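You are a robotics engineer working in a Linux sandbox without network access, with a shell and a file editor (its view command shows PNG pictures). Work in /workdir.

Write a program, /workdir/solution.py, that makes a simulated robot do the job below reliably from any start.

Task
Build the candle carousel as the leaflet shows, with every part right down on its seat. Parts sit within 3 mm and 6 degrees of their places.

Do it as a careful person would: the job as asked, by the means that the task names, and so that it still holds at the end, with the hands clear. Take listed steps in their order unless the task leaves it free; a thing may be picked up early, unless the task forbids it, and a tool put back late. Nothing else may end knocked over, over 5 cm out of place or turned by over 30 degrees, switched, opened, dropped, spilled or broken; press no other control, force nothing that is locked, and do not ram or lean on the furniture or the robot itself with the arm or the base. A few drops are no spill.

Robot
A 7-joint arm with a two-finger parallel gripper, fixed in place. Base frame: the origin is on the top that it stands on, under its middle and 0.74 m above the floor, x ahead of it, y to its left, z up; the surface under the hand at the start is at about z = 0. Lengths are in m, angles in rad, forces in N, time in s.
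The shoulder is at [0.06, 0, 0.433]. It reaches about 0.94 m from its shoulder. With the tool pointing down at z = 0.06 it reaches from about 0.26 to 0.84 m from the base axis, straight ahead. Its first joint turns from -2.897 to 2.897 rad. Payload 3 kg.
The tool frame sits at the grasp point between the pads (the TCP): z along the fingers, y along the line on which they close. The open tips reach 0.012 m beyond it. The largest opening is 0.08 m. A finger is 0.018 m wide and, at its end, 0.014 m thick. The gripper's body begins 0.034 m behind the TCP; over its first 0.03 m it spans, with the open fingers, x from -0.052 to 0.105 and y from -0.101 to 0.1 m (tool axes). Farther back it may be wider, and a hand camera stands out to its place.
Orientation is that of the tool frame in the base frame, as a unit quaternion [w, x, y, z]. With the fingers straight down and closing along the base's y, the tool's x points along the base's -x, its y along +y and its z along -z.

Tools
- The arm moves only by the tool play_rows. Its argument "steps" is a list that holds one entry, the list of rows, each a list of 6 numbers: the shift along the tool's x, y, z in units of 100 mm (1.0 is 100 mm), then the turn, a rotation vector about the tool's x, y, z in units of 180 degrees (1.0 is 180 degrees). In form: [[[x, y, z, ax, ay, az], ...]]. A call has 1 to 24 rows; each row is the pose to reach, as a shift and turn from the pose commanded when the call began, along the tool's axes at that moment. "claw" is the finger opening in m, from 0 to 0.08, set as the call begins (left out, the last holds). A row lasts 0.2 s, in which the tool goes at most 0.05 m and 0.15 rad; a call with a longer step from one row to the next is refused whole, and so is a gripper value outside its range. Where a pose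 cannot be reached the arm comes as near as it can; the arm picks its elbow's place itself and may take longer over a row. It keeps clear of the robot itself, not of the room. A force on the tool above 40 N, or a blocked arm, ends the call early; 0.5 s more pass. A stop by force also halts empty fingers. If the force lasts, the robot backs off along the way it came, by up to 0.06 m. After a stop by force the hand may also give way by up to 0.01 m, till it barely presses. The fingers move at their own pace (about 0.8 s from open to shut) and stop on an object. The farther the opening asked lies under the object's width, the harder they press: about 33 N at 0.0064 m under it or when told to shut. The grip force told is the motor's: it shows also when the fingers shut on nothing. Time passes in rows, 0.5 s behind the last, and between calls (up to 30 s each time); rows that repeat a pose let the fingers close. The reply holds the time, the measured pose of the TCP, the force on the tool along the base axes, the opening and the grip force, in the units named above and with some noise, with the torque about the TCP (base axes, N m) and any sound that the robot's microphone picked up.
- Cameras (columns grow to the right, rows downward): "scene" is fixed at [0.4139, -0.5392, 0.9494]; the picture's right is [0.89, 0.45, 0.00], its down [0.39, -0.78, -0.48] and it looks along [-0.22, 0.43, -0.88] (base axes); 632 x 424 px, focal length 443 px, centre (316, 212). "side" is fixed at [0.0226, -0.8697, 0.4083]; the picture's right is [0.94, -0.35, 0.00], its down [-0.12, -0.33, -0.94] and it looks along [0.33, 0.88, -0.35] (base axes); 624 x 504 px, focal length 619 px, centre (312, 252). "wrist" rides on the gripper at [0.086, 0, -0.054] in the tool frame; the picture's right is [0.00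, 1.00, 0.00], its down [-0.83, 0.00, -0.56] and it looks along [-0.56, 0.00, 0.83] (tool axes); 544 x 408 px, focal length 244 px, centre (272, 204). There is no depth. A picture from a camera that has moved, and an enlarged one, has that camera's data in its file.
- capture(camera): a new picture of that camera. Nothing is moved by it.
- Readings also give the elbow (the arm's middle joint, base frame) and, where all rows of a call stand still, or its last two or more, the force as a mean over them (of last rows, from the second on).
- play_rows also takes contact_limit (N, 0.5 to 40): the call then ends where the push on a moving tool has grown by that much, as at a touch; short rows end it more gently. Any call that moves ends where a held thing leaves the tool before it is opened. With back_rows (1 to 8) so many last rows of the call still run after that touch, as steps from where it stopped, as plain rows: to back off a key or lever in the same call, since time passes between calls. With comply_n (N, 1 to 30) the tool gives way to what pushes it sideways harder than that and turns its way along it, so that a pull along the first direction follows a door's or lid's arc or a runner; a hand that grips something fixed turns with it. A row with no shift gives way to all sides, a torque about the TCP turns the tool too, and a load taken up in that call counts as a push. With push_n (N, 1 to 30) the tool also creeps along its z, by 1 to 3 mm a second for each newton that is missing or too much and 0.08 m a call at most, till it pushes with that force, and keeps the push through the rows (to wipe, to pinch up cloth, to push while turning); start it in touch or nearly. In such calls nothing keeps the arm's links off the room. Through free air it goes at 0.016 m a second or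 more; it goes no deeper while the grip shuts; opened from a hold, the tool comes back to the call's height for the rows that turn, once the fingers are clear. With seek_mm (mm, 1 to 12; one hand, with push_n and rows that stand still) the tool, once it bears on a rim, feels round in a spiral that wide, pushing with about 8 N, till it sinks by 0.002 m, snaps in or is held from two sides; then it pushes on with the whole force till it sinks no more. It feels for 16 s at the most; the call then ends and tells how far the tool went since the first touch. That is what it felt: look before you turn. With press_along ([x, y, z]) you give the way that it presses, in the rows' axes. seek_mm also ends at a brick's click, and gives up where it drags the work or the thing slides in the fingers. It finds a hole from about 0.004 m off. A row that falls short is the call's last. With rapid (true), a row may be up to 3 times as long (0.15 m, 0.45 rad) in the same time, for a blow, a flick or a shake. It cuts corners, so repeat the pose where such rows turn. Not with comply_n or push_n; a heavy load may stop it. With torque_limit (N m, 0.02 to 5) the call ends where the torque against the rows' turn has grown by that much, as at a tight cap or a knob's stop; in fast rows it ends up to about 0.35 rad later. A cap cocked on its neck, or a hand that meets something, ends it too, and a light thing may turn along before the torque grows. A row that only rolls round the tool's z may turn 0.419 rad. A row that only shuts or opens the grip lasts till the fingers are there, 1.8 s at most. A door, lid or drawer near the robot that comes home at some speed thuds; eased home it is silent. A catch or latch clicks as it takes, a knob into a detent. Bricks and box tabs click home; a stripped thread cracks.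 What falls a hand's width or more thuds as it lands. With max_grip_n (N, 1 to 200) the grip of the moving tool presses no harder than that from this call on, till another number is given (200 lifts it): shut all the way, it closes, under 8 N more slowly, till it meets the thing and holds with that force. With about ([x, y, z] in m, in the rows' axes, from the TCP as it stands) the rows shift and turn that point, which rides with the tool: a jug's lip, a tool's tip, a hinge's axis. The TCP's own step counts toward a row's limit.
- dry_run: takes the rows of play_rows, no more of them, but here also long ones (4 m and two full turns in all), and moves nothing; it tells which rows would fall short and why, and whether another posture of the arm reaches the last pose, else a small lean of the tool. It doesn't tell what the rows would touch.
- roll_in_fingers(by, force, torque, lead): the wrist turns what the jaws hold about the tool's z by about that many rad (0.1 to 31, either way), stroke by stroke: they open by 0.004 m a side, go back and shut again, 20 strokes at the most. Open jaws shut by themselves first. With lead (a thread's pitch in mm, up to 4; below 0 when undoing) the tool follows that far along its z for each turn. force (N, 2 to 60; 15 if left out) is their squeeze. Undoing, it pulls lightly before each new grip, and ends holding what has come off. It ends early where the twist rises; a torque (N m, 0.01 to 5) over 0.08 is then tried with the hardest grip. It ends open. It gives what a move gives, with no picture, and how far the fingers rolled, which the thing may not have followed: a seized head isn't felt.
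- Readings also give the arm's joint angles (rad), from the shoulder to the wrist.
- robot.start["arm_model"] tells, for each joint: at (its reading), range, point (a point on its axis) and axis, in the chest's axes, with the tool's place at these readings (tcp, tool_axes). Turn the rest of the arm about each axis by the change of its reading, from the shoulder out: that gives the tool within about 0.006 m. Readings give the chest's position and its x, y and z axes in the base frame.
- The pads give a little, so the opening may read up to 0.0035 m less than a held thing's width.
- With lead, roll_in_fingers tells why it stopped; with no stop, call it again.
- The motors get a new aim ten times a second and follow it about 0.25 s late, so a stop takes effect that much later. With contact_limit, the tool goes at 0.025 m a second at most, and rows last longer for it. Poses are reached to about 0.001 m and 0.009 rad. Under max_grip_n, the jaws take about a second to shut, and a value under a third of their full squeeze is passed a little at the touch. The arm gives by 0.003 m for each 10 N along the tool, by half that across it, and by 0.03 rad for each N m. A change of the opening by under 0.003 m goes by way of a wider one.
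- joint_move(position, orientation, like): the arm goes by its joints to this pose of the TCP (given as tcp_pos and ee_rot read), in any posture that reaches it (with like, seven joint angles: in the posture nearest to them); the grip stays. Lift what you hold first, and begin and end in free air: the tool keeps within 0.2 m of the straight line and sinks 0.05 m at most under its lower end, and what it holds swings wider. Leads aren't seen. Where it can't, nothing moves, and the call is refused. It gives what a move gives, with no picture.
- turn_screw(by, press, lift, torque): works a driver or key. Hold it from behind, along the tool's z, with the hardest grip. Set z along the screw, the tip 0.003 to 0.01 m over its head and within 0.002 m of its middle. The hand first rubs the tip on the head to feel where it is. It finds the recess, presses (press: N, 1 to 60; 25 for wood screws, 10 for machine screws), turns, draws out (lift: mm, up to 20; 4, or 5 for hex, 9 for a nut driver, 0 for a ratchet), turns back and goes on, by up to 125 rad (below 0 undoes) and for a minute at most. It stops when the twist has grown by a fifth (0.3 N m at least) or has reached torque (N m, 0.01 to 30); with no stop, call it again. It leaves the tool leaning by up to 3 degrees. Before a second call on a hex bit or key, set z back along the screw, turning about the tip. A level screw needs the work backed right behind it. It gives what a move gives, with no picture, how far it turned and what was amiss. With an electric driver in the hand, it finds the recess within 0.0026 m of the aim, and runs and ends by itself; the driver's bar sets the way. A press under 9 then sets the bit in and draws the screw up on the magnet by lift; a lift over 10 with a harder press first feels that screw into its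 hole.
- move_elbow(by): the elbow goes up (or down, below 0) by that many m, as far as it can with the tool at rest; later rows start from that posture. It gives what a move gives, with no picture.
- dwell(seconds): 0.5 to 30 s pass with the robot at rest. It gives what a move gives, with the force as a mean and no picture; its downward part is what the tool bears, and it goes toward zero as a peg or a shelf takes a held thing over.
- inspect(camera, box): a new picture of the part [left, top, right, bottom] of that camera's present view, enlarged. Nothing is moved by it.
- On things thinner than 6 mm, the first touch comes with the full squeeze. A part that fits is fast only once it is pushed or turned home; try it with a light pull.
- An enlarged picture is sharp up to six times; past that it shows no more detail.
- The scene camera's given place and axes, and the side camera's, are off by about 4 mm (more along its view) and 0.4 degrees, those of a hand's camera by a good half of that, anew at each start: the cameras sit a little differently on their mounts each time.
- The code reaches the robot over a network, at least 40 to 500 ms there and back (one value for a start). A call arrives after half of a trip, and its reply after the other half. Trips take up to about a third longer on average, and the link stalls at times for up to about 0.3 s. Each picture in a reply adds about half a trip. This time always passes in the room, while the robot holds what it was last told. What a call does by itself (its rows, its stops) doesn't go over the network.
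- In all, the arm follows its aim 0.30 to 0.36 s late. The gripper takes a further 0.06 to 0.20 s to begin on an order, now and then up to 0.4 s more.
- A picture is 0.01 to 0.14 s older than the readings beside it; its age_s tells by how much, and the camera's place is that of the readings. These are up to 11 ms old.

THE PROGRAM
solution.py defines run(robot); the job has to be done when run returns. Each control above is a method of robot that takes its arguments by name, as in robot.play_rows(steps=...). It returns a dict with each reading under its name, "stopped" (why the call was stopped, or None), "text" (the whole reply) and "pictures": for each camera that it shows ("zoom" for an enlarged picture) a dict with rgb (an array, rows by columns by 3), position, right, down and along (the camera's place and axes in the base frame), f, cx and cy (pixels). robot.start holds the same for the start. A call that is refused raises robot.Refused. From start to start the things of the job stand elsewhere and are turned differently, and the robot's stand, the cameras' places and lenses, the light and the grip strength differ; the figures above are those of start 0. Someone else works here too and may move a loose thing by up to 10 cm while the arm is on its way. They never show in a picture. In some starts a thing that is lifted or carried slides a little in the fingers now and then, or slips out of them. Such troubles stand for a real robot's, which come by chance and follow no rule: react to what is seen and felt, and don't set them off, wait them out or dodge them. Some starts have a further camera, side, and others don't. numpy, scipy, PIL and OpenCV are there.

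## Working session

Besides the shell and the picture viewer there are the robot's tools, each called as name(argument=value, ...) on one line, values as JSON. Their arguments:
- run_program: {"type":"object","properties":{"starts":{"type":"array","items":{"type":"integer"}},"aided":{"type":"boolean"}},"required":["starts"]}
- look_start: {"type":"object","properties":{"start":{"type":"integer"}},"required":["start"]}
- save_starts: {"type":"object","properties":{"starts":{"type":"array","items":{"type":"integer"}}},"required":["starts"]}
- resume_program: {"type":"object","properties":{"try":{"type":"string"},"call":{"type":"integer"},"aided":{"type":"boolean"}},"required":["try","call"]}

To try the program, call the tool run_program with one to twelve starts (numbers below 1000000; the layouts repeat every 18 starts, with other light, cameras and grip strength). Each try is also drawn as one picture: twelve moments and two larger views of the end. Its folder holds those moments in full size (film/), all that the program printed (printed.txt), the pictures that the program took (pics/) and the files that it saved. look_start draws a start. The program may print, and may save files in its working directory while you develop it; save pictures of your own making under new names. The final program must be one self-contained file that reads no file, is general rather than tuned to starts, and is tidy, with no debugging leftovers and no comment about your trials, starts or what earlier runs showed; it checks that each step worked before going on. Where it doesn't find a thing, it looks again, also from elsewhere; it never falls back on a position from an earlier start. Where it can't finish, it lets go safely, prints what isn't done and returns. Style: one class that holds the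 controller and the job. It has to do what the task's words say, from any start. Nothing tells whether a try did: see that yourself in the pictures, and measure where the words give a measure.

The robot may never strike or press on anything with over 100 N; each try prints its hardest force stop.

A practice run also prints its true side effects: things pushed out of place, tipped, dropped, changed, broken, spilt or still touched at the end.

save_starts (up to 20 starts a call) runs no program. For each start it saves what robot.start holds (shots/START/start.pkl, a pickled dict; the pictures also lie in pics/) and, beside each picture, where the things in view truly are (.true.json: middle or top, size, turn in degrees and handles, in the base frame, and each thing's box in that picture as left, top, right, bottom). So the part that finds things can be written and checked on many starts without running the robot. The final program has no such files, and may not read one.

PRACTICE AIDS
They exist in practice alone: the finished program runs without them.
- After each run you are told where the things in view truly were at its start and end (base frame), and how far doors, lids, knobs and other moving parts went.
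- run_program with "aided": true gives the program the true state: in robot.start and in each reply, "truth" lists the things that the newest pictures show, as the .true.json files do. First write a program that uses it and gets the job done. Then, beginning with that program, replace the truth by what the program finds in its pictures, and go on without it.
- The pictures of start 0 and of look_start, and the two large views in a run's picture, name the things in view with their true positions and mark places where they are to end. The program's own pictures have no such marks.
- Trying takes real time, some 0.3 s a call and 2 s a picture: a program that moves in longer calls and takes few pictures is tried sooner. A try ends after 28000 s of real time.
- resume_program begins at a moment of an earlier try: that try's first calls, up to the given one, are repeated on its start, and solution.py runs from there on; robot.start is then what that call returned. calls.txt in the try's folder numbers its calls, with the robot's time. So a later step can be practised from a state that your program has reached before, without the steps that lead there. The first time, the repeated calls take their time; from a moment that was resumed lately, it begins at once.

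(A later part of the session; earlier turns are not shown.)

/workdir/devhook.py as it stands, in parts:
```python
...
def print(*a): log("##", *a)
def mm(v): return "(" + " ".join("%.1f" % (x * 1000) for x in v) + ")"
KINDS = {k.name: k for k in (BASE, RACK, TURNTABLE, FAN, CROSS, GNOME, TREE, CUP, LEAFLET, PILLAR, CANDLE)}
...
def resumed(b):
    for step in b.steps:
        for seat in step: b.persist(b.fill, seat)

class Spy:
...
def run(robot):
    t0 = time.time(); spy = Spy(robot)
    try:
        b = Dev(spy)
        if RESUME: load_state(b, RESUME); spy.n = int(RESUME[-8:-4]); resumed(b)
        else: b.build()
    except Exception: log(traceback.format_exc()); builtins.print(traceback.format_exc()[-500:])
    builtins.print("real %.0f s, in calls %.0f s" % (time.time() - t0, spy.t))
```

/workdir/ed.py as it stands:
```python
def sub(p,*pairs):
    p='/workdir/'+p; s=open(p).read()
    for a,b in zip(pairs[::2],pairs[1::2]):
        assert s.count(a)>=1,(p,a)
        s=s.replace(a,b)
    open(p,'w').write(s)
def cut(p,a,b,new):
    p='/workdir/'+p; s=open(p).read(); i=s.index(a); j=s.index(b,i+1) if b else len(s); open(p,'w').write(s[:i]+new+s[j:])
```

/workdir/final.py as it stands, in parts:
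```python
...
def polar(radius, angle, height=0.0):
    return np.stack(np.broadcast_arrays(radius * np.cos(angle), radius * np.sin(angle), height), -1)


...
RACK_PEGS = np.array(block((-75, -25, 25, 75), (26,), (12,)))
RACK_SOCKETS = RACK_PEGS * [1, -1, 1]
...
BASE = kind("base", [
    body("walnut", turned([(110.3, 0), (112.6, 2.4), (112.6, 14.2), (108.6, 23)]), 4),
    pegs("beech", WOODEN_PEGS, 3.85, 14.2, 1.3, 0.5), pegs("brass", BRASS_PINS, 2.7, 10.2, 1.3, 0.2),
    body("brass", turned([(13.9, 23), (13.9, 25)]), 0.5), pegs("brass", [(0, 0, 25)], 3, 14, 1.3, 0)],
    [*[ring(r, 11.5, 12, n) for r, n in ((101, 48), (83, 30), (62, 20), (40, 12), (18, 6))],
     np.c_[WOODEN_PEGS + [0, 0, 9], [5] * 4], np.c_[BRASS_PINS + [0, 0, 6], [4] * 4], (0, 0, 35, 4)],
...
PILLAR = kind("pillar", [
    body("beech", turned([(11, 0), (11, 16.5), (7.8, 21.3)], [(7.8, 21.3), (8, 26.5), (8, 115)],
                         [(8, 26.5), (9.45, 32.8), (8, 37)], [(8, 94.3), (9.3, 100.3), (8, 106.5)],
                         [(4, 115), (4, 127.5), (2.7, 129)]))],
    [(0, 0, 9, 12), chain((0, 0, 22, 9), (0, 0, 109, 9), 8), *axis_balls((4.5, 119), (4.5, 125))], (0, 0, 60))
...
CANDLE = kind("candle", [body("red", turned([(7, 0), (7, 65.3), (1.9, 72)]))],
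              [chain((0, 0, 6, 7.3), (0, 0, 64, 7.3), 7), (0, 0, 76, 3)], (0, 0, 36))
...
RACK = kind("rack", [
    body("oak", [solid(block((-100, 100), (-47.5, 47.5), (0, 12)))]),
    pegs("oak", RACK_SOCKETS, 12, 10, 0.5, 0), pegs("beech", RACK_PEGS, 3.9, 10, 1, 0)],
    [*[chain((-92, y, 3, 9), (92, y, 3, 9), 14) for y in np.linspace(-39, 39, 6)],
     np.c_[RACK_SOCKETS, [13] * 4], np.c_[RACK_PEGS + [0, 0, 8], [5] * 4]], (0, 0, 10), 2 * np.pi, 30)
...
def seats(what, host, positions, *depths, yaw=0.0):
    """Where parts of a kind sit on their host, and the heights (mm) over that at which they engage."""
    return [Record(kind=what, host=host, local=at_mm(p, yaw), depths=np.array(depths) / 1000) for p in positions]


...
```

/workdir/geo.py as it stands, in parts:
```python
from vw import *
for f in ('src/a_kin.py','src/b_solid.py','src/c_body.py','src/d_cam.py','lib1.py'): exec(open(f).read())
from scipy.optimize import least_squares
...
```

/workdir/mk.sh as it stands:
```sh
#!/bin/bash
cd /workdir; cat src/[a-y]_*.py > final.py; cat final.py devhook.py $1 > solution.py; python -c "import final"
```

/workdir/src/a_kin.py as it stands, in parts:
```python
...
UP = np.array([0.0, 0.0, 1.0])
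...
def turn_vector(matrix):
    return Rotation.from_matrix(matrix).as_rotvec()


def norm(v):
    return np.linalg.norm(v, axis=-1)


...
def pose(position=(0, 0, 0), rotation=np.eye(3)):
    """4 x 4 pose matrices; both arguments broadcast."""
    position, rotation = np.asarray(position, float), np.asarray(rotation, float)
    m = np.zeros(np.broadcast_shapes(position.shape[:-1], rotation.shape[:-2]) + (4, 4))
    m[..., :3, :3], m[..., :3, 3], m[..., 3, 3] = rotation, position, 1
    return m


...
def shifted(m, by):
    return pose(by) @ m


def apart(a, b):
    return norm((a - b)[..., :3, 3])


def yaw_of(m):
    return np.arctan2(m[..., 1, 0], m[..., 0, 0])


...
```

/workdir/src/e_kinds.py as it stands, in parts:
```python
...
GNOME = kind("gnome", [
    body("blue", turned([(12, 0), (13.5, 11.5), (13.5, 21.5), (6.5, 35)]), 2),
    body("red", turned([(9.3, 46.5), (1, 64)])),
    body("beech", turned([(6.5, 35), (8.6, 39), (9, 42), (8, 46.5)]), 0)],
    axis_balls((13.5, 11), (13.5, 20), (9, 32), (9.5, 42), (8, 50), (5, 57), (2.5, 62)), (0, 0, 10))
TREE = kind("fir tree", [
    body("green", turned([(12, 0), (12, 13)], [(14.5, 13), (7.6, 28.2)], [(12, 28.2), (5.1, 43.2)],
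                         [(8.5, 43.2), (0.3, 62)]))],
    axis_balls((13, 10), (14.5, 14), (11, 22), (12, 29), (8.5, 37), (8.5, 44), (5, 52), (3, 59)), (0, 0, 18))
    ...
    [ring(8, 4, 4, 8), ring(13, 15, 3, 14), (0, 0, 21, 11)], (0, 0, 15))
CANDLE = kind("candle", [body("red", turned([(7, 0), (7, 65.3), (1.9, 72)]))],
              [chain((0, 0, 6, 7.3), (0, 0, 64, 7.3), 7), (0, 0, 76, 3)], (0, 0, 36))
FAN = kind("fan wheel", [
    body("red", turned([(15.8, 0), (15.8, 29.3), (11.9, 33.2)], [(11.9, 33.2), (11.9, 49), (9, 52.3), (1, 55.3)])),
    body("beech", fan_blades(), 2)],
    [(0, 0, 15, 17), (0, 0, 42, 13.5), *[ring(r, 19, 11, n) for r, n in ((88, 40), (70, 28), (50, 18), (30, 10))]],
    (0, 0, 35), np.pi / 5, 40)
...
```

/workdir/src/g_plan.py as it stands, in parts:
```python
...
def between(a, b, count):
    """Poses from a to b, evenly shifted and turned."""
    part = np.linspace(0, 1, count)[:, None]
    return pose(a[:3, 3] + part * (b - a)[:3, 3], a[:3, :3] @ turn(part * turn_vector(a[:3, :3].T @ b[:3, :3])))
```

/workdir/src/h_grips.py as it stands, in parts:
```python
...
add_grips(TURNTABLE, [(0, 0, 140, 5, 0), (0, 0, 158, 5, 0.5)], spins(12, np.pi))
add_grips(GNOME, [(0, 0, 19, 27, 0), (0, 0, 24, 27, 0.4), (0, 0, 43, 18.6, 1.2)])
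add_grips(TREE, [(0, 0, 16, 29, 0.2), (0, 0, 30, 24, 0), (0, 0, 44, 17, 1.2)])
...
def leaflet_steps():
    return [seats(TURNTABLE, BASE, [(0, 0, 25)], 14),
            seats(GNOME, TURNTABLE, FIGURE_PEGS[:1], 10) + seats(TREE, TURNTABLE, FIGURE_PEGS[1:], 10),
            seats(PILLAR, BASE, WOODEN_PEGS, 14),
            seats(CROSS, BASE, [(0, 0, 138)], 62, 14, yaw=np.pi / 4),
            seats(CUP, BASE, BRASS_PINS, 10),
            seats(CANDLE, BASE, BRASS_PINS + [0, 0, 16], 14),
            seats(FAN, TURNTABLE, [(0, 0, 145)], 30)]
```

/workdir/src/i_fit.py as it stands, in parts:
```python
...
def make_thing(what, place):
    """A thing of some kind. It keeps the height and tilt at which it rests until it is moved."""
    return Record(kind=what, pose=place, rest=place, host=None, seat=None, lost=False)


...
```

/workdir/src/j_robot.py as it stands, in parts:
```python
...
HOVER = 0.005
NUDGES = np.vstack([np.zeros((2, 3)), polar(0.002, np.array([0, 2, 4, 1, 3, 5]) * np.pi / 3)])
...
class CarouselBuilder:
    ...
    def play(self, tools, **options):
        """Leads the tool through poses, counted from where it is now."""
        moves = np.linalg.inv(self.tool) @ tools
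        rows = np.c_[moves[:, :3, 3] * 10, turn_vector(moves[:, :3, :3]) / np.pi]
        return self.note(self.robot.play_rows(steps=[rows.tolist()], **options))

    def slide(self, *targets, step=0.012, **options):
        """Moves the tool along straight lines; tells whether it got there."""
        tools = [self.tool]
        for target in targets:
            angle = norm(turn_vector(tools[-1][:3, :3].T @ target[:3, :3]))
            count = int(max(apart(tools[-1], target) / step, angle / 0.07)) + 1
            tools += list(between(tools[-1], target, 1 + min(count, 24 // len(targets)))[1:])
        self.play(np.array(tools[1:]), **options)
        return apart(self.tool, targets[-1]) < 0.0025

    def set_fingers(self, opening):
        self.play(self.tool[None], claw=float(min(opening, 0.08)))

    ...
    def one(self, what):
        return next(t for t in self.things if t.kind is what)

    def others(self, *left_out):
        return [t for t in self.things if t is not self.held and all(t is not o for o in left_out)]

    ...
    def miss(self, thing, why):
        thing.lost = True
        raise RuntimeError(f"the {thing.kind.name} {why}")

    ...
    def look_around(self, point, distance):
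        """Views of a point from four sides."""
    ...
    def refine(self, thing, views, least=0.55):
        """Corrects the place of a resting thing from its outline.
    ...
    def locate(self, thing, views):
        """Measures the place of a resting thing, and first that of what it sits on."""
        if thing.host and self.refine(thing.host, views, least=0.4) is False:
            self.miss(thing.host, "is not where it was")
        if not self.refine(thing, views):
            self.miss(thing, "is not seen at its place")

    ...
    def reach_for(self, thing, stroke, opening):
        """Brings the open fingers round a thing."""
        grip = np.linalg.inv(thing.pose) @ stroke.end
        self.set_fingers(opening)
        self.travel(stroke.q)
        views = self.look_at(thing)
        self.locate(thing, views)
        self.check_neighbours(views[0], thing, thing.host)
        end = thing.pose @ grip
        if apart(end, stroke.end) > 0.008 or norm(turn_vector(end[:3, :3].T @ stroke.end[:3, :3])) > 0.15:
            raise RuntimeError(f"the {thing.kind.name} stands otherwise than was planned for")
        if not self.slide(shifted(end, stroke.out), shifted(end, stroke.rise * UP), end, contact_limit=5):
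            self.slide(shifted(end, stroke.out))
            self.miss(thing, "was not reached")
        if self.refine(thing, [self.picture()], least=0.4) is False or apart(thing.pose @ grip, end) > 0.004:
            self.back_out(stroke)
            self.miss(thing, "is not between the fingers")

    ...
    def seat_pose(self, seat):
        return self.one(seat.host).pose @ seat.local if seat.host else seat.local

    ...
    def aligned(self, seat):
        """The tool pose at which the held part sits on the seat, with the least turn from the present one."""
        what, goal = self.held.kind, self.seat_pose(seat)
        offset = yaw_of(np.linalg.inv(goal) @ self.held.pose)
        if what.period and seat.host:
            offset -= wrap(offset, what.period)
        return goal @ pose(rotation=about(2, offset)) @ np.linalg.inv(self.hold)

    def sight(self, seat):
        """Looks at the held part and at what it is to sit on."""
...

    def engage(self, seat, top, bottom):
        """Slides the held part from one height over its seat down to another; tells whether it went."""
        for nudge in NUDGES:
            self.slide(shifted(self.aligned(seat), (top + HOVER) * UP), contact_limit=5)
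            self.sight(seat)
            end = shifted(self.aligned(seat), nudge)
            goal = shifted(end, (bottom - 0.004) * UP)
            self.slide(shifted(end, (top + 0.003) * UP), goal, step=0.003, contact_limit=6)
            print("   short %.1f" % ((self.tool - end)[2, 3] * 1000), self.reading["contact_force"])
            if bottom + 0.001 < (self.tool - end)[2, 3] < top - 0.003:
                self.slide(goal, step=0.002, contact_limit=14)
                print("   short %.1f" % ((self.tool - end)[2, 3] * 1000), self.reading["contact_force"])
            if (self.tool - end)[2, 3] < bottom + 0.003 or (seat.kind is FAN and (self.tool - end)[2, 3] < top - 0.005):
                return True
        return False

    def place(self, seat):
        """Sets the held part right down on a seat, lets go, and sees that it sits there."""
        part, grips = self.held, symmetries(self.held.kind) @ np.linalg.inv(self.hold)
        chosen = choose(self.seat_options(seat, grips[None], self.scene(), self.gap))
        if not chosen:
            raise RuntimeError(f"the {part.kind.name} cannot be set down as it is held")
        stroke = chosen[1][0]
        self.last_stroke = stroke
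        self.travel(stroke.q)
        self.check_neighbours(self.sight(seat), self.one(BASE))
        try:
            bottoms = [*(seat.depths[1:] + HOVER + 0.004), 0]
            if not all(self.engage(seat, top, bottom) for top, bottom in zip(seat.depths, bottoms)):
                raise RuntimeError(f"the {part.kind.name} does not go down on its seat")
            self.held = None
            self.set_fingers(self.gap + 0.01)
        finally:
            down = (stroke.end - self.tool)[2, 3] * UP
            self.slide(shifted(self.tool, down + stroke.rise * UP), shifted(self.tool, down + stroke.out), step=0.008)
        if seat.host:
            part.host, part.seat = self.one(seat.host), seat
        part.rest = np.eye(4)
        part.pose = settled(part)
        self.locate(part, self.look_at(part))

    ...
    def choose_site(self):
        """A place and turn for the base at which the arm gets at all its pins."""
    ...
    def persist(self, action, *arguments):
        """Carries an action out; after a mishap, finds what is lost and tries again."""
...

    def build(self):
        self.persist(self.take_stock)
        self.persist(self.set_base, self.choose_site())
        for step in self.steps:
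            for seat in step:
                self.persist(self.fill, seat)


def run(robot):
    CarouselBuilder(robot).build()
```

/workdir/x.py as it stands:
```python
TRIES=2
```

```bash
cd /workdir && cat > x_ins.py <<'EOF'

def load_state(s, path):
    v = Record(**pickle.load(open(path, "rb")))
    s.things = [make_thing(KINDS[k], T) for k, T in v.things]; s.tint, s.extent, s.camera_fix = v.tint, v.extent, np.linalg.inv(v.told) @ v.pose
    s.mount = np.linalg.inv(v.tool) @ v.told
    for t, h in zip(s.things, v.held):
        t.rest = pose(0.0005 * UP)
        if h: s.held, s.hold = t, np.linalg.inv(v.tool) @ t.pose
    for seat in [x for st in s.steps for x in st] + seats(PILLAR, RACK, RACK_PEGS, 12) + seats(CANDLE, RACK, RACK_SOCKETS, 10):
        for t in s.others():
            if t.kind is seat.kind and apart(t.pose, s.seat_pose(seat)) < 0.006: t.host, t.seat = s.one(seat.host), seat
def resumed(b):
    seat = min((x for st in b.steps for x in st if x.kind is b.held.kind), key=lambda x: apart(b.seat_pose(x), b.held.pose))
    top = seat.depths[-1]
    for off, ang in OFFS:
      for method in METHODS:
        b.slide(shifted(b.aligned(seat), (top + HOVER) * UP), contact_limit=5)
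        b.sight(seat); h0, b0 = b.hold, b.one(BASE).pose
        end0 = b.aligned(seat); yaw = np.arctan2(end0[1, 1], end0[0, 1])
        end = shifted(end0, polar(off / 1000, yaw + np.radians(ang))); t0 = b.reading["time_s"]
        down = (-b.tool[2, :3]).tolist(); txt = ""
        if method == "A":
            b.slide(shifted(end, (top + 0.003) * UP), shifted(end, -0.004 * UP), step=0.002, contact_limit=14)
        else:
            b.slide(shifted(end, (top + 0.001) * UP), step=0.003)
            if method == "B": b.play(np.array([b.tool] * 3), push_n=10, press_along=down, seek_mm=3)
            if method == "C": b.play(np.array([b.tool] * 16), push_n=8, press_along=down, comply_n=1.5)
            if method == "D": b.play(np.array([b.tool] * 16), push_n=8, press_along=down)
            if method == "E": b.play(shifted(b.tool, polar(np.r_[0,0,0,0,np.linspace(0.0005,0.002,17),0.001,0,0], np.arange(24) * np.pi / 3)), push_n=4, press_along=down)
            txt = [l for l in b.reading["text"].split("\n") if not any(l.startswith(k) for k in b.reading)]
        builtins.print(method, off, ang, "at", mm((b.tool - end0)[:3, 3]), "rot", mm(turn_vector(b.tool[:3, :3] @ end0[:3, :3].T)), "F", b.reading["contact_force"], "%.1fs" % (b.reading["time_s"] - t0), str(b.reading["stopped"])[:90], str(txt)[:100], end=" ")
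        b.slide(shifted(b.tool, ((end0 - b.tool)[2, 3] + top + HOVER) * UP), step=0.004)
        b.sight(seat)
        builtins.print("hold", mm((b.hold - h0)[:3, 3]), "base", mm((b.one(BASE).pose - b0)[:2, 3]))
EOF
cat x_ins.py > x.py; cat >> x.py <<'EOF'
RESUME="/workdir/runs/015_start0/v0270.pkl"; OFFS=[(0,0),(1.2,0),(1.5,90),(2.5,200)]; METHODS="ABCDE"
EOF
./mk.sh x.py
```

```text
(no output)
```

resume_program(try="015_start0", call=270, aided=true)

```text
start 0: the program ran to its end; ended at 615 s after 158 calls; force stops 0; side effects: cc cup3 is still touched; picture: runs/017_start0/film.png
truly, at the start (base frame, m): carousel base middle [0.275, 0.07, 0.02], turned -90.0 degrees; turntable middle [0.195, -0.159, 0.088], turned -72.0 degrees; fir tree middle [0.217, 0.506, 0.031], turned 87.0 degrees; gnome middle [0.048, 0.363, 0.032], turned 142.0 degrees; turned pillar middle [0.346, 0.429, 0.077], turned -81.0 degrees; candle cup middle [0.199, -0.271, 0.015], turned -32.0 degrees; thin candle middle [0.294, 0.42, 0.048], turned -81.0 degrees; turned pillar middle [0.354, 0.379, 0.077], turned -81.0 degrees; candle cup middle [0.288, -0.438, 0.015], turned -4.0 degrees; thin candle middle [0.303, 0.371, 0.048], turned -81.0 degrees; turned pillar middle [0.362, 0.33, 0.077], turned -81.0 degrees; candle cup middle [0.103, -0.3, 0.015], turned -90.0 degrees; thin candle middle [0.311, 0.321, 0.048], turned -81.0 degrees; turned pillar middle [0.37, 0.281, 0.077], turned -81.0 degrees; candle cup middle [0.33, -0.079, 0.015], turned -110.0 degrees; thin candle middle [0.319, 0.272, 0.048], turned -81.0 degrees
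truly, at the end (base frame, m): carousel base middle [0.339, 0.096, 0.02], turned -133.0 degrees; turntable middle [0.34, 0.096, 0.113], turned -42.0 degrees; fir tree middle [0.316, 0.118, 0.073], turned 61.0 degrees; gnome middle [0.364, 0.073, 0.074], turned -6.0 degrees; turned pillar middle [0.342, 0.028, 0.088], turned 174.0 degrees; candle cup middle [0.199, -0.271, 0.015], turned -32.0 degrees; thin candle middle [0.296, 0.419, 0.048], turned -81.0 degrees; turned pillar middle [0.272, 0.094, 0.088], turned -148.0 degrees; candle cup middle [0.288, -0.438, 0.015], turned -4.0 degrees; thin candle middle [0.304, 0.37, 0.048], turned -81.0 degrees; turned pillar middle [0.337, 0.163, 0.088], turned 18.0 degrees; candle cup middle [0.103, -0.3, 0.015], turned -90.0 degrees; thin candle middle [0.311, 0.321, 0.048], turned -81.0 degrees; turned pillar middle [0.407, 0.098, 0.088], turned -26.0 degrees; candle cup middle [0.408, 0.036, 0.051], turned -132.0 degrees; thin candle middle [0.319, 0.271, 0.048], turned -81.0 degrees
 (-0.7 1.0 -0.8) rot (-0.7 -1.0 -1.0) F [-2.7, 2.9, 9.4] 3.7s None  hold (-0.2 0.1 -0.0) base (-0.1 0.2)
B 0 0 at (-3.7 -0.3 -1.6) rot (-5.1 -12.7 -0.7) F [5.2, -4.4, 7.0] 20.4s None [] hold (-0.8 0.0 -1.2) base (-2.9 0.5)
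C 0 0 at (-1.1 0.8 -0.4) rot (0.1 0.3 -1.6) F [0.0, 1.1, 9.2] 6.0s None [] hold (-0.3 0.0 0.1) base (-0.1 -0.1)
D 0 0 at (-0.5 0.7 -0.5) rot (2.4 1.5 1.1) F [-1.9, 1.0, 7.2] 6.0s None [] hold (-0.3 0.0 0.1) base (-0.1 -0.1)
E 0 0 at (-0.5 1.3 1.6) rot (5.7 -0.8 -0.1) F [-1.4, 2.6, 0.3] 7.6s None [] hold (-0.2 0.0 0.1) base (0.6 -0.0)
A 1.2 0 at (-1.0 0.9 -0.8) rot (-0.3 1.1 -2.7) F [-1.0, 0.2, 9.4] 3.8s None  hold (-0.2 -0.0 -0.1) base (0.0 -0.1)
B 1.2 0 at (-6.8 0.8 -1.6) rot (0.5 -6.4 6.3) F [3.3, -2.9, 8.8] 21.0s None [] hold (-0.7 -0.0 -0.6) base (-5.0 3.8)
C 1.2 0 at (-0.9 0.9 -0.5) rot (-5.0 -1.9 -1.5) F [1.1, 0.2, 6.9] 5.9s None [] hold (-0.2 -0.1 -0.1) base (-0.4 0.0)
D 1.2 0 at (-0.8 0.2 -0.3) rot (2.4 -1.7 1.6) F [0.4, 2.9, 6.2] 6.1s None [] hold (-0.2 -0.0 0.1) base (-0.4 -0.4)
E 1.2 0 at (-2.2 -0.1 1.3) rot (-4.2 -1.5 -0.9) F [0.1, -0.4, 0.1] 7.6s None [] hold (-0.1 -0.1 -0.0) base (-0.7 -0.7)
A 1.5 90 at (-0.2 0.5 -0.2) rot (3.4 8.9 -0.2) F [-7.4, 1.4, 11.1] 3.8s None  hold (-0.1 0.0 0.0) base (-0.4 -0.1)
B 1.5 90 at (-4.6 2.3 -0.6) rot (-9.9 -0.7 11.2) F [-1.2, -7.9, 8.8] 20.8s None [] hold (-0.4 -0.0 -0.3) base (-5.0 3.7)
C 1.5 90 at (0.1 0.1 -0.3) rot (1.2 4.7 -5.8) F [-2.0, -0.3, 9.8] 5.9s None [] hold (-0.2 0.0 0.1) base (0.2 -0.1)
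D 1.5 90 at (0.0 0.4 0.1) rot (4.6 4.6 1.1) F [-2.3, 2.0, 7.1] 5.9s None [] hold (-0.1 -0.0 -0.0) base (0.0 -0.0)
E 1.5 90 at (-0.1 0.3 0.2) rot (1.5 -0.4 -0.4) F [-1.0, 0.1, 4.1] 7.4s None [] hold (-0.1 0.0 -0.1) base (0.1 -0.6)
A 2.5 200 at (0.7 3.8 10.2) rot (1.0 1.8 -0.1) F [0.2, 0.1, -0.3] 2.5s stopped in row 6: the force on the tool changed by as much as was asked; the commanded pos  hold (-0.0 0.0 -0.0) base (-0.1 -0.0)
B 2.5 200 at (0.1 1.3 -0.1) rot (-2.2 -1.2 -0.1) F [-0.6, -0.7, 0.2] 5.9s stopped in row 3: it sank and bears again, or is held from two sides; the commanded pose i [] hold (-0.3 0.0 -0.1) base (0.1 -0.2)
C 2.5 200 at (0.8 3.8 9.8) rot (-4.4 -4.3 -0.6) F [-0.2, 0.0, 9.4] 5.9s None [] hold (-0.1 0.0 0.1) base (0.1 0.2)
D 2.5 200 at (1.6 2.9 9.8) rot (3.8 -2.0 -1.4) F [-1.4, 0.5, 6.6] 6.0s None [] hold (-0.0 0.0 0.0) base (0.0 -0.2)
E 2.5 200 at (0.7 4.4 9.8) rot (1.4 2.0 1.8) F [-1.1, 2.0, 4.2] 7.5s None [] hold (0.0 -0.0 -0.0) base (0.1 -0.0)
real 383 s, in calls 355 s
```

```bash
cd /workdir && cat > t.py <<'EOF'
from ed import *
sub('src/e_kinds.py','[(12, 0), (13.5, 11.5), (13.5, 21.5), (6.5, 35)]','[(11.5, 0), (13.2, 13.5), (13.3, 21.4), (6.3, 34)]',
'[(9.3, 46.5), (1, 64)]','[(9.1, 46), (1, 64.2)]','[(6.5, 35), (8.6, 39), (9, 42), (8, 46.5)]','[(6.3, 34), (8.6, 38.4), (9.1, 46)]',
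'''[(12, 0), (12, 13)], [(14.5, 13), (7.6, 28.2)], [(12, 28.2), (5.1, 43.2)],''','''[(11.9, 0), (11.9, 13)], [(14.4, 13), (8, 28.2)], [(12, 28.2), (4.8, 43.3)],''','(8.5, 43.2), (0.3','(8.5, 43.3), (0.3',
'[(7, 0), (7, 65.3), (1.9, 72)]','[(7, 0), (7, 65), (1.5, 72)]')
sub('src/h_grips.py','(0, 0, 19, 27, 0), (0, 0, 24, 27, 0.4), (0, 0, 43, 18.6, 1.2)','(0, 0, 19, 26.6, 0), (0, 0, 24, 26.6, 0.4), (0, 0, 43, 18.4, 1.2)','BRASS_PINS + [0, 0, 16], 14','BRASS_PINS + [0, 0, 16], 14')
cut('src/j_robot.py','    def slide(','    def set_fingers','''    def slide(self, *targets, step=0.012, **options):
        """Moves the tool along straight lines; tells whether it got there."""
        lines = list(zip((self.tool, *targets), targets))
        counts = np.array([max(apart(a, b) / step, angle_between(a, b) / 0.07) for a, b in lines])
        counts = 1 + (counts / max(1, counts.sum() / 20)).astype(int)
        self.play(np.concatenate([between(a, b, n + 1)[1:] for (a, b), n in zip(lines, counts)]), **options)
        return apart(self.tool, targets[-1]) < 0.0025

''')
sub('src/a_kin.py','def yaw_of','''def angle_between(a, b):
    return norm(turn_vector(a[:3, :3].T @ b[:3, :3]))


def yaw_of''')
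sub('src/j_robot.py','norm(turn_vector(end[:3, :3].T @ stroke.end[:3, :3])) > 0.15','angle_between(end, stroke.end) > 0.15')
cut('src/j_robot.py','    def engage(','    def place','''    def engage(self, seat, top, bottom):
        """Slides the held part from one height over its seat down to another; tells whether it went."""
        force, beyond = (12, 0.008) if seat.host and not bottom else (6, 0.004)
        for nudge in NUDGES:
            self.slide(shifted(self.aligned(seat), (top + HOVER) * UP), contact_limit=8)
            self.sight(seat)
            end = shifted(self.aligned(seat), nudge)
            self.slide(shifted(end, (top + 0.003) * UP), shifted(end, (bottom - beyond) * UP),
                       step=0.002, contact_limit=force)
            short = (self.tool - end)[2, 3] - bottom
            print("   short %.1f" % (short * 1000), self.reading["contact_force"])
            if -0.005 < short < 0.0025 or (seat.kind is FAN and short < top - 0.005):
                return True
        return False

''')
cut('src/j_robot.py','    def build(','def run','''    def look_over(self):
        """Looks at the carousel from all sides and sees that each part sits on its seat."""
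        base = self.one(BASE)
        views = self.look_around(base.pose[:3, 3] + 0.09 * UP, 0.28)
        self.locate(base, views)
        for part in self.things:
            if part.host and part.host.kind is not RACK and self.refine(part, views, least=0.45) is False:
                self.miss(part, "is not seen on its seat")

    def build(self):
        self.persist(self.take_stock)
        self.persist(self.set_base, self.choose_site())
        for step in self.steps:
            for seat in step:
                if seat.kind is FAN:
                    self.persist(self.look_over)
                self.persist(self.fill, seat)
        self.persist(self.look_over)


''')
sub('devhook.py','''        for seat in step: b.persist(b.fill, seat)
''','''        for seat in step:
            if seat.kind is FAN: b.persist(b.look_over)
            b.persist(b.fill, seat)
    b.persist(b.look_over)
''','builtins.print(traceback.format_exc()[-500:])','builtins.print(traceback.format_exc()[-80:])')
EOF
python t.py; ./mk.sh; cat > fk.sh <<'EOF'
#!/bin/bash
(OMP_NUM_THREADS=1 python fake.py 0 1 2 3 4 5 6 7 8 > f0.txt 2>&1 & OMP_NUM_THREADS=1 python fake.py 9 10 11 12 13 14 15 16 17 > f1.txt 2>&1; wait)
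cat f0.txt f1.txt | sed -E 's/[a-z]{3}:[01]\.[0-9] //g; s/>[01]\.[0-9]\/-?[0-9]+ //g; s/\[ site[^]]*\] [^ ]* ([0-9.]{3})[^]]*\]/site \1/' | cut -c1-400
EOF
chmod +x fk.sh; ./fk.sh
```

```text
Traceback (most recent call last):
  File "/workdir/fake.py", line 50, in <module>
    try: b.build()
         ~~~~~~~^^
  File "src/j_robot.py", line 568, in build
    self.persist(self.fill, seat)
    ~~~~~~~~~~~~^^^^^^^^^^^^^^^^^
  File "src/j_robot.py", line 550, in persist
    raise RuntimeError("too many mishaps in a row")
RuntimeError: too many mishaps in a row
0 site 1.6 [ Trying again: the turntable does not go down on its seat. ] [ Trying again: the turntable does not go down on its seat. ] [ Trying again: the turntable does not go down on its seat. ] [ Trying again: the turntable does not go down on its seat. ] [ Trying again: the turntable does not go down on its seat. ] [ Trying again: the turntable does not go down on its seat. ] [ Trying again: t
Traceback (most recent call last):
  File "/workdir/fake.py", line 50, in <module>
    try: b.build()
         ~~~~~~~^^
  File "src/j_robot.py", line 568, in build
    self.persist(self.fill, seat)
    ~~~~~~~~~~~~^^^^^^^^^^^^^^^^^
  File "src/j_robot.py", line 550, in persist
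    raise RuntimeError("too many mishaps in a row")
RuntimeError: too many mishaps in a row
1 site 1.9 [ Trying again: the turntable does not go down on its seat. ] [ Trying again: the turntable does not go down on its seat. ] [ Trying again: the turntable does not go down on its seat. ] [ Trying again: the turntable does not go down on its seat. ] [ Trying again: the turntable does not go down on its seat. ] [ Trying again: the turntable does not go down on its seat. ] [ Trying again: t
Traceback (most recent call last):
  File "/workdir/fake.py", line 50, in <module>
    try: b.build()
         ~~~~~~~^^
  File "src/j_robot.py", line 568, in build
    self.persist(self.fill, seat)
    ~~~~~~~~~~~~^^^^^^^^^^^^^^^^^
  File "src/j_robot.py", line 550, in persist
    raise RuntimeError("too many mishaps in a row")
RuntimeError: too many mishaps in a row
2 site 1.8 [ Trying again: the turntable does not go down on its seat. ] [ Trying again: the turntable does not go down on its seat. ] [ Trying again: the turntable does not go down on its seat. ] [ Trying again: the turntable does not go down on its seat. ] [ Trying again: the turntable does not go down on its seat. ] [ Trying again: the turntable does not go down on its seat. ] [ Trying again: t
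Traceback (most recent call last):
  File "/workdir/fake.py", line 50, in <module>
    try: b.build()
         ~~~~~~~^^
  File "src/j_robot.py", line 568, in build
    self.persist(self.fill, seat)
    ~~~~~~~~~~~~^^^^^^^^^^^^^^^^^
  File "src/j_robot.py", line 550, in persist
    raise RuntimeError("too many mishaps in a row")
RuntimeError: too many mishaps in a row
3 site 2.3 [ Trying again: the turntable does not go down on its seat. ] [ Trying again: the turntable does not go down on its seat. ] [ Trying again: the turntable does not go down on its seat. ] [ Trying again: the turntable does not go down on its seat. ] [ Trying again: the turntable does not go down on its seat. ] [ Trying again: the turntable does not go down on its seat. ] [ Trying again: t
Traceback (most recent call last):
  File "/workdir/fake.py", line 50, in <module>
    try: b.build()
         ~~~~~~~^^
  File "src/j_robot.py", line 568, in build
    self.persist(self.fill, seat)
    ~~~~~~~~~~~~^^^^^^^^^^^^^^^^^
  File "src/j_robot.py", line 550, in persist
    raise RuntimeError("too many mishaps in a row")
RuntimeError: too many mishaps in a row
4 site 2.2 [ Trying again: the turntable does not go down on its seat. ] [ Trying again: the turntable does not go down on its seat. ] [ Trying again: the turntable cannot be set down as it is held. ] [ Trying again: the turntable does not go down on its seat. ] [ Trying again: the turntable cannot be set down as it is held. ] [ Trying again: the turntable does not go down on its seat. ] [ Trying 
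Traceback (most recent call last):
  File "/workdir/fake.py", line 50, in <module>
    try: b.build()
         ~~~~~~~^^
  File "src/j_robot.py", line 568, in build
    self.persist(self.fill, seat)
    ~~~~~~~~~~~~^^^^^^^^^^^^^^^^^
  File "src/j_robot.py", line 550, in persist
    raise RuntimeError("too many mishaps in a row")
RuntimeError: too many mishaps in a row
5 site 1.7 [ Trying again: the turntable does not go down on its seat. ] [ Trying again: the turntable does not go down on its seat. ] [ Trying again: the turntable does not go down on its seat. ] [ Trying again: the turntable does not go down on its seat. ] [ Trying again: the turntable does not go down on its seat. ] [ Trying again: the turntable does not go down on its seat. ] [ Trying again: t
Traceback (most recent call last):
  File "/workdir/fake.py", line 50, in <module>
    try: b.build()
         ~~~~~~~^^
  File "src/j_robot.py", line 568, in build
    self.persist(self.fill, seat)
    ~~~~~~~~~~~~^^^^^^^^^^^^^^^^^
  File "src/j_robot.py", line 550, in persist
    raise RuntimeError("too many mishaps in a row")
RuntimeError: too many mishaps in a row
6 site 2.1 [ Trying again: the turntable does not go down on its seat. ] [ Trying again: the turntable does not go down on its seat. ] [ Trying again: the turntable does not go down on its seat. ] [ Trying again: the turntable does not go down on its seat. ] [ Trying again: the turntable does not go down on its seat. ] [ Trying again: the turntable does not go down on its seat. ] [ Trying again: t
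Traceback (most recent call last):
  File "/workdir/fake.py", line 50, in <module>
    try: b.build()
         ~~~~~~~^^
  File "src/j_robot.py", line 568, in build
    self.persist(self.fill, seat)
    ~~~~~~~~~~~~^^^^^^^^^^^^^^^^^
  File "src/j_robot.py", line 550, in persist
    raise RuntimeError("too many mishaps in a row")
RuntimeError: too many mishaps in a row
7 site 1.4 [ Trying again: the turntable does not go down on its seat. ] [ Trying again: the turntable does not go down on its seat. ] [ Trying again: the turntable does not go down on its seat. ] [ Trying again: the turntable does not go down on its seat. ] [ Trying again: the turntable does not go down on its seat. ] [ Trying again: the turntable does not go down on its seat. ] [ Trying again: t
Traceback (most recent call last):
  File "/workdir/fake.py", line 50, in <module>
    try: b.build()
         ~~~~~~~^^
  File "src/j_robot.py", line 568, in build
    self.persist(self.fill, seat)
    ~~~~~~~~~~~~^^^^^^^^^^^^^^^^^
  File "src/j_robot.py", line 550, in persist
    raise RuntimeError("too many mishaps in a row")
RuntimeError: too many mishaps in a row
8 site 3.9 [ Trying again: the turntable does not go down on its seat. ] [ Trying again: the turntable does not go down on its seat. ] [ Trying again: the turntable does not go down on its seat. ] [ Trying again: the turntable does not go down on its seat. ] [ Trying again: the turntable does not go down on its seat. ] [ Trying again: the turntable does not go down on its seat. ] [ Trying again: t
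Traceback (most recent call last):
  File "/workdir/fake.py", line 50, in <module>
    try: b.build()
         ~~~~~~~^^
  File "src/j_robot.py", line 568, in build
    self.persist(self.fill, seat)
    ~~~~~~~~~~~~^^^^^^^^^^^^^^^^^
  File "src/j_robot.py", line 550, in persist
    raise RuntimeError("too many mishaps in a row")
RuntimeError: too many mishaps in a row
9 site 1.8 [ Trying again: the turntable does not go down on its seat. ] [ Trying again: the turntable does not go down on its seat. ] [ Trying again: the turntable does not go down on its seat. ] [ Trying again: the turntable does not go down on its seat. ] [ Trying again: the turntable does not go down on its seat. ] [ Trying again: the turntable does not go down on its seat. ] [ Trying again: t
Traceback (most recent call last):
  File "/workdir/fake.py", line 50, in <module>
    try: b.build()
         ~~~~~~~^^
  File "src/j_robot.py", line 568, in build
    self.persist(self.fill, seat)
    ~~~~~~~~~~~~^^^^^^^^^^^^^^^^^
  File "src/j_robot.py", line 550, in persist
    raise RuntimeError("too many mishaps in a row")
RuntimeError: too many mishaps in a row
10 site 3.2 [ Trying again: the turntable does not go down on its seat. ] [ Trying again: the turntable does not go down on its seat. ] [ Trying again: the turntable does not go down on its seat. ] [ Trying again: the turntable does not go down on its seat. ] [ Trying again: the turntable does not go down on its seat. ] [ Trying again: the turntable does not go down on its seat. ] [ Trying again: 
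Traceback (most recent call last):
  File "/workdir/fake.py", line 50, in <module>
    try: b.build()
         ~~~~~~~^^
  File "src/j_robot.py", line 568, in build
    self.persist(self.fill, seat)
    ~~~~~~~~~~~~^^^^^^^^^^^^^^^^^
  File "src/j_robot.py", line 550, in persist
    raise RuntimeError("too many mishaps in a row")
RuntimeError: too many mishaps in a row
11 site 3.5 [ Trying again: the turntable does not go down on its seat. ] [ Trying again: the turntable does not go down on its seat. ] [ Trying again: the turntable does not go down on its seat. ] [ Trying again: the turntable does not go down on its seat. ] [ Trying again: the turntable does not go down on its seat. ] [ Trying again: the turntable does not go down on its seat. ] [ Trying again: 
Traceback (most recent call last):
  File "/workdir/fake.py", line 50, in <module>
    try: b.build()
         ~~~~~~~^^
  File "src/j_robot.py", line 568, in build
    self.persist(self.fill, seat)
    ~~~~~~~~~~~~^^^^^^^^^^^^^^^^^
  File "src/j_robot.py", line 550, in persist
    raise RuntimeError("too many mishaps in a row")
RuntimeError: too many mishaps in a row
12 site 3.7 [ Trying again: the turntable does not go down on its seat. ] [ Trying again: the turntable does not go down on its seat. ] [ Trying again: the turntable does not go down on its seat. ] [ Trying again: the turntable does not go down on its seat. ] [ Trying again: the turntable does not go down on its seat. ] [ Trying again: the turntable does not go down on its seat. ] [ Trying again: 
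Traceback (most recent call last):
  File "/workdir/fake.py", line 50, in <module>
    try: b.build()
         ~~~~~~~^^
  File "src/j_robot.py", line 568, in build
    self.persist(self.fill, seat)
    ~~~~~~~~~~~~^^^^^^^^^^^^^^^^^
  File "src/j_robot.py", line 550, in persist
    raise RuntimeError("too many mishaps in a row")
RuntimeError: too many mishaps in a row
13 site 1.2 [ Trying again: the turntable does not go down on its seat. ] [ Trying again: the turntable does not go down on its seat. ] [ Trying again: the turntable does not go down on its seat. ] [ Trying again: the turntable does not go down on its seat. ] [ Trying again: the turntable does not go down on its seat. ] [ Trying again: the turntable does not go down on its seat. ] [ Trying again: 
Traceback (most recent call last):
  File "/workdir/fake.py", line 50, in <module>
    try: b.build()
         ~~~~~~~^^
  File "src/j_robot.py", line 568, in build
    self.persist(self.fill, seat)
    ~~~~~~~~~~~~^^^^^^^^^^^^^^^^^
  File "src/j_robot.py", line 550, in persist
    raise RuntimeError("too many mishaps in a row")
RuntimeError: too many mishaps in a row
14 site 3.5 [ Trying again: the turntable does not go down on its seat. ] [ Trying again: the turntable does not go down on its seat. ] [ Trying again: the turntable does not go down on its seat. ] [ Trying again: the turntable does not go down on its seat. ] [ Trying again: the turntable does not go down on its seat. ] [ Trying again: the turntable does not go down on its seat. ] [ Trying again: 
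Traceback (most recent call last):
  File "/workdir/fake.py", line 50, in <module>
    try: b.build()
         ~~~~~~~^^
  File "src/j_robot.py", line 568, in build
    self.persist(self.fill, seat)
    ~~~~~~~~~~~~^^^^^^^^^^^^^^^^^
  File "src/j_robot.py", line 550, in persist
    raise RuntimeError("too many mishaps in a row")
RuntimeError: too many mishaps in a row
15 site 2.6 [ Trying again: the turntable does not go down on its seat. ] [ Trying again: the turntable does not go down on its seat. ] [ Trying again: the turntable does not go down on its seat. ] [ Trying again: the turntable does not go down on its seat. ] [ Trying again: the turntable does not go down on its seat. ] [ Trying again: the turntable does not go down on its seat. ] [ Trying again: 
Traceback (most recent call last):
  File "/workdir/fake.py", line 50, in <module>
    try: b.build()
         ~~~~~~~^^
  File "src/j_robot.py", line 568, in build
    self.persist(self.fill, seat)
    ~~~~~~~~~~~~^^^^^^^^^^^^^^^^^
  File "src/j_robot.py", line 550, in persist
    raise RuntimeError("too many mishaps in a row")
RuntimeError: too many mishaps in a row
16 site 4.4 [ Trying again: the turntable does not go down on its seat. ] [ Trying again: the turntable does not go down on its seat. ] [ Trying again: the turntable does not go down on its seat. ] [ Trying again: the turntable does not go down on its seat. ] [ Trying again: the turntable does not go down on its seat. ] [ Trying again: the turntable does not go down on its seat. ] [ Trying again: 
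Traceback (most recent call last):
  File "/workdir/fake.py", line 50, in <module>
    try: b.build()
         ~~~~~~~^^
  File "src/j_robot.py", line 568, in build
    self.persist(self.fill, seat)
    ~~~~~~~~~~~~^^^^^^^^^^^^^^^^^
  File "src/j_robot.py", line 550, in persist
    raise RuntimeError("too many mishaps in a row")
RuntimeError: too many mishaps in a row
17 site 0.7 [ Trying again: the turntable does not go down on its seat. ] [ Trying again: the turntable does not go down on its seat. ] [ Trying again: the turntable does not go down on its seat. ] [ Trying again: the turntable does not go down on its seat. ] [ Trying again: the turntable does not go down on its seat. ] [ Trying again: the turntable does not go down on its seat. ] [ Trying again: 
```

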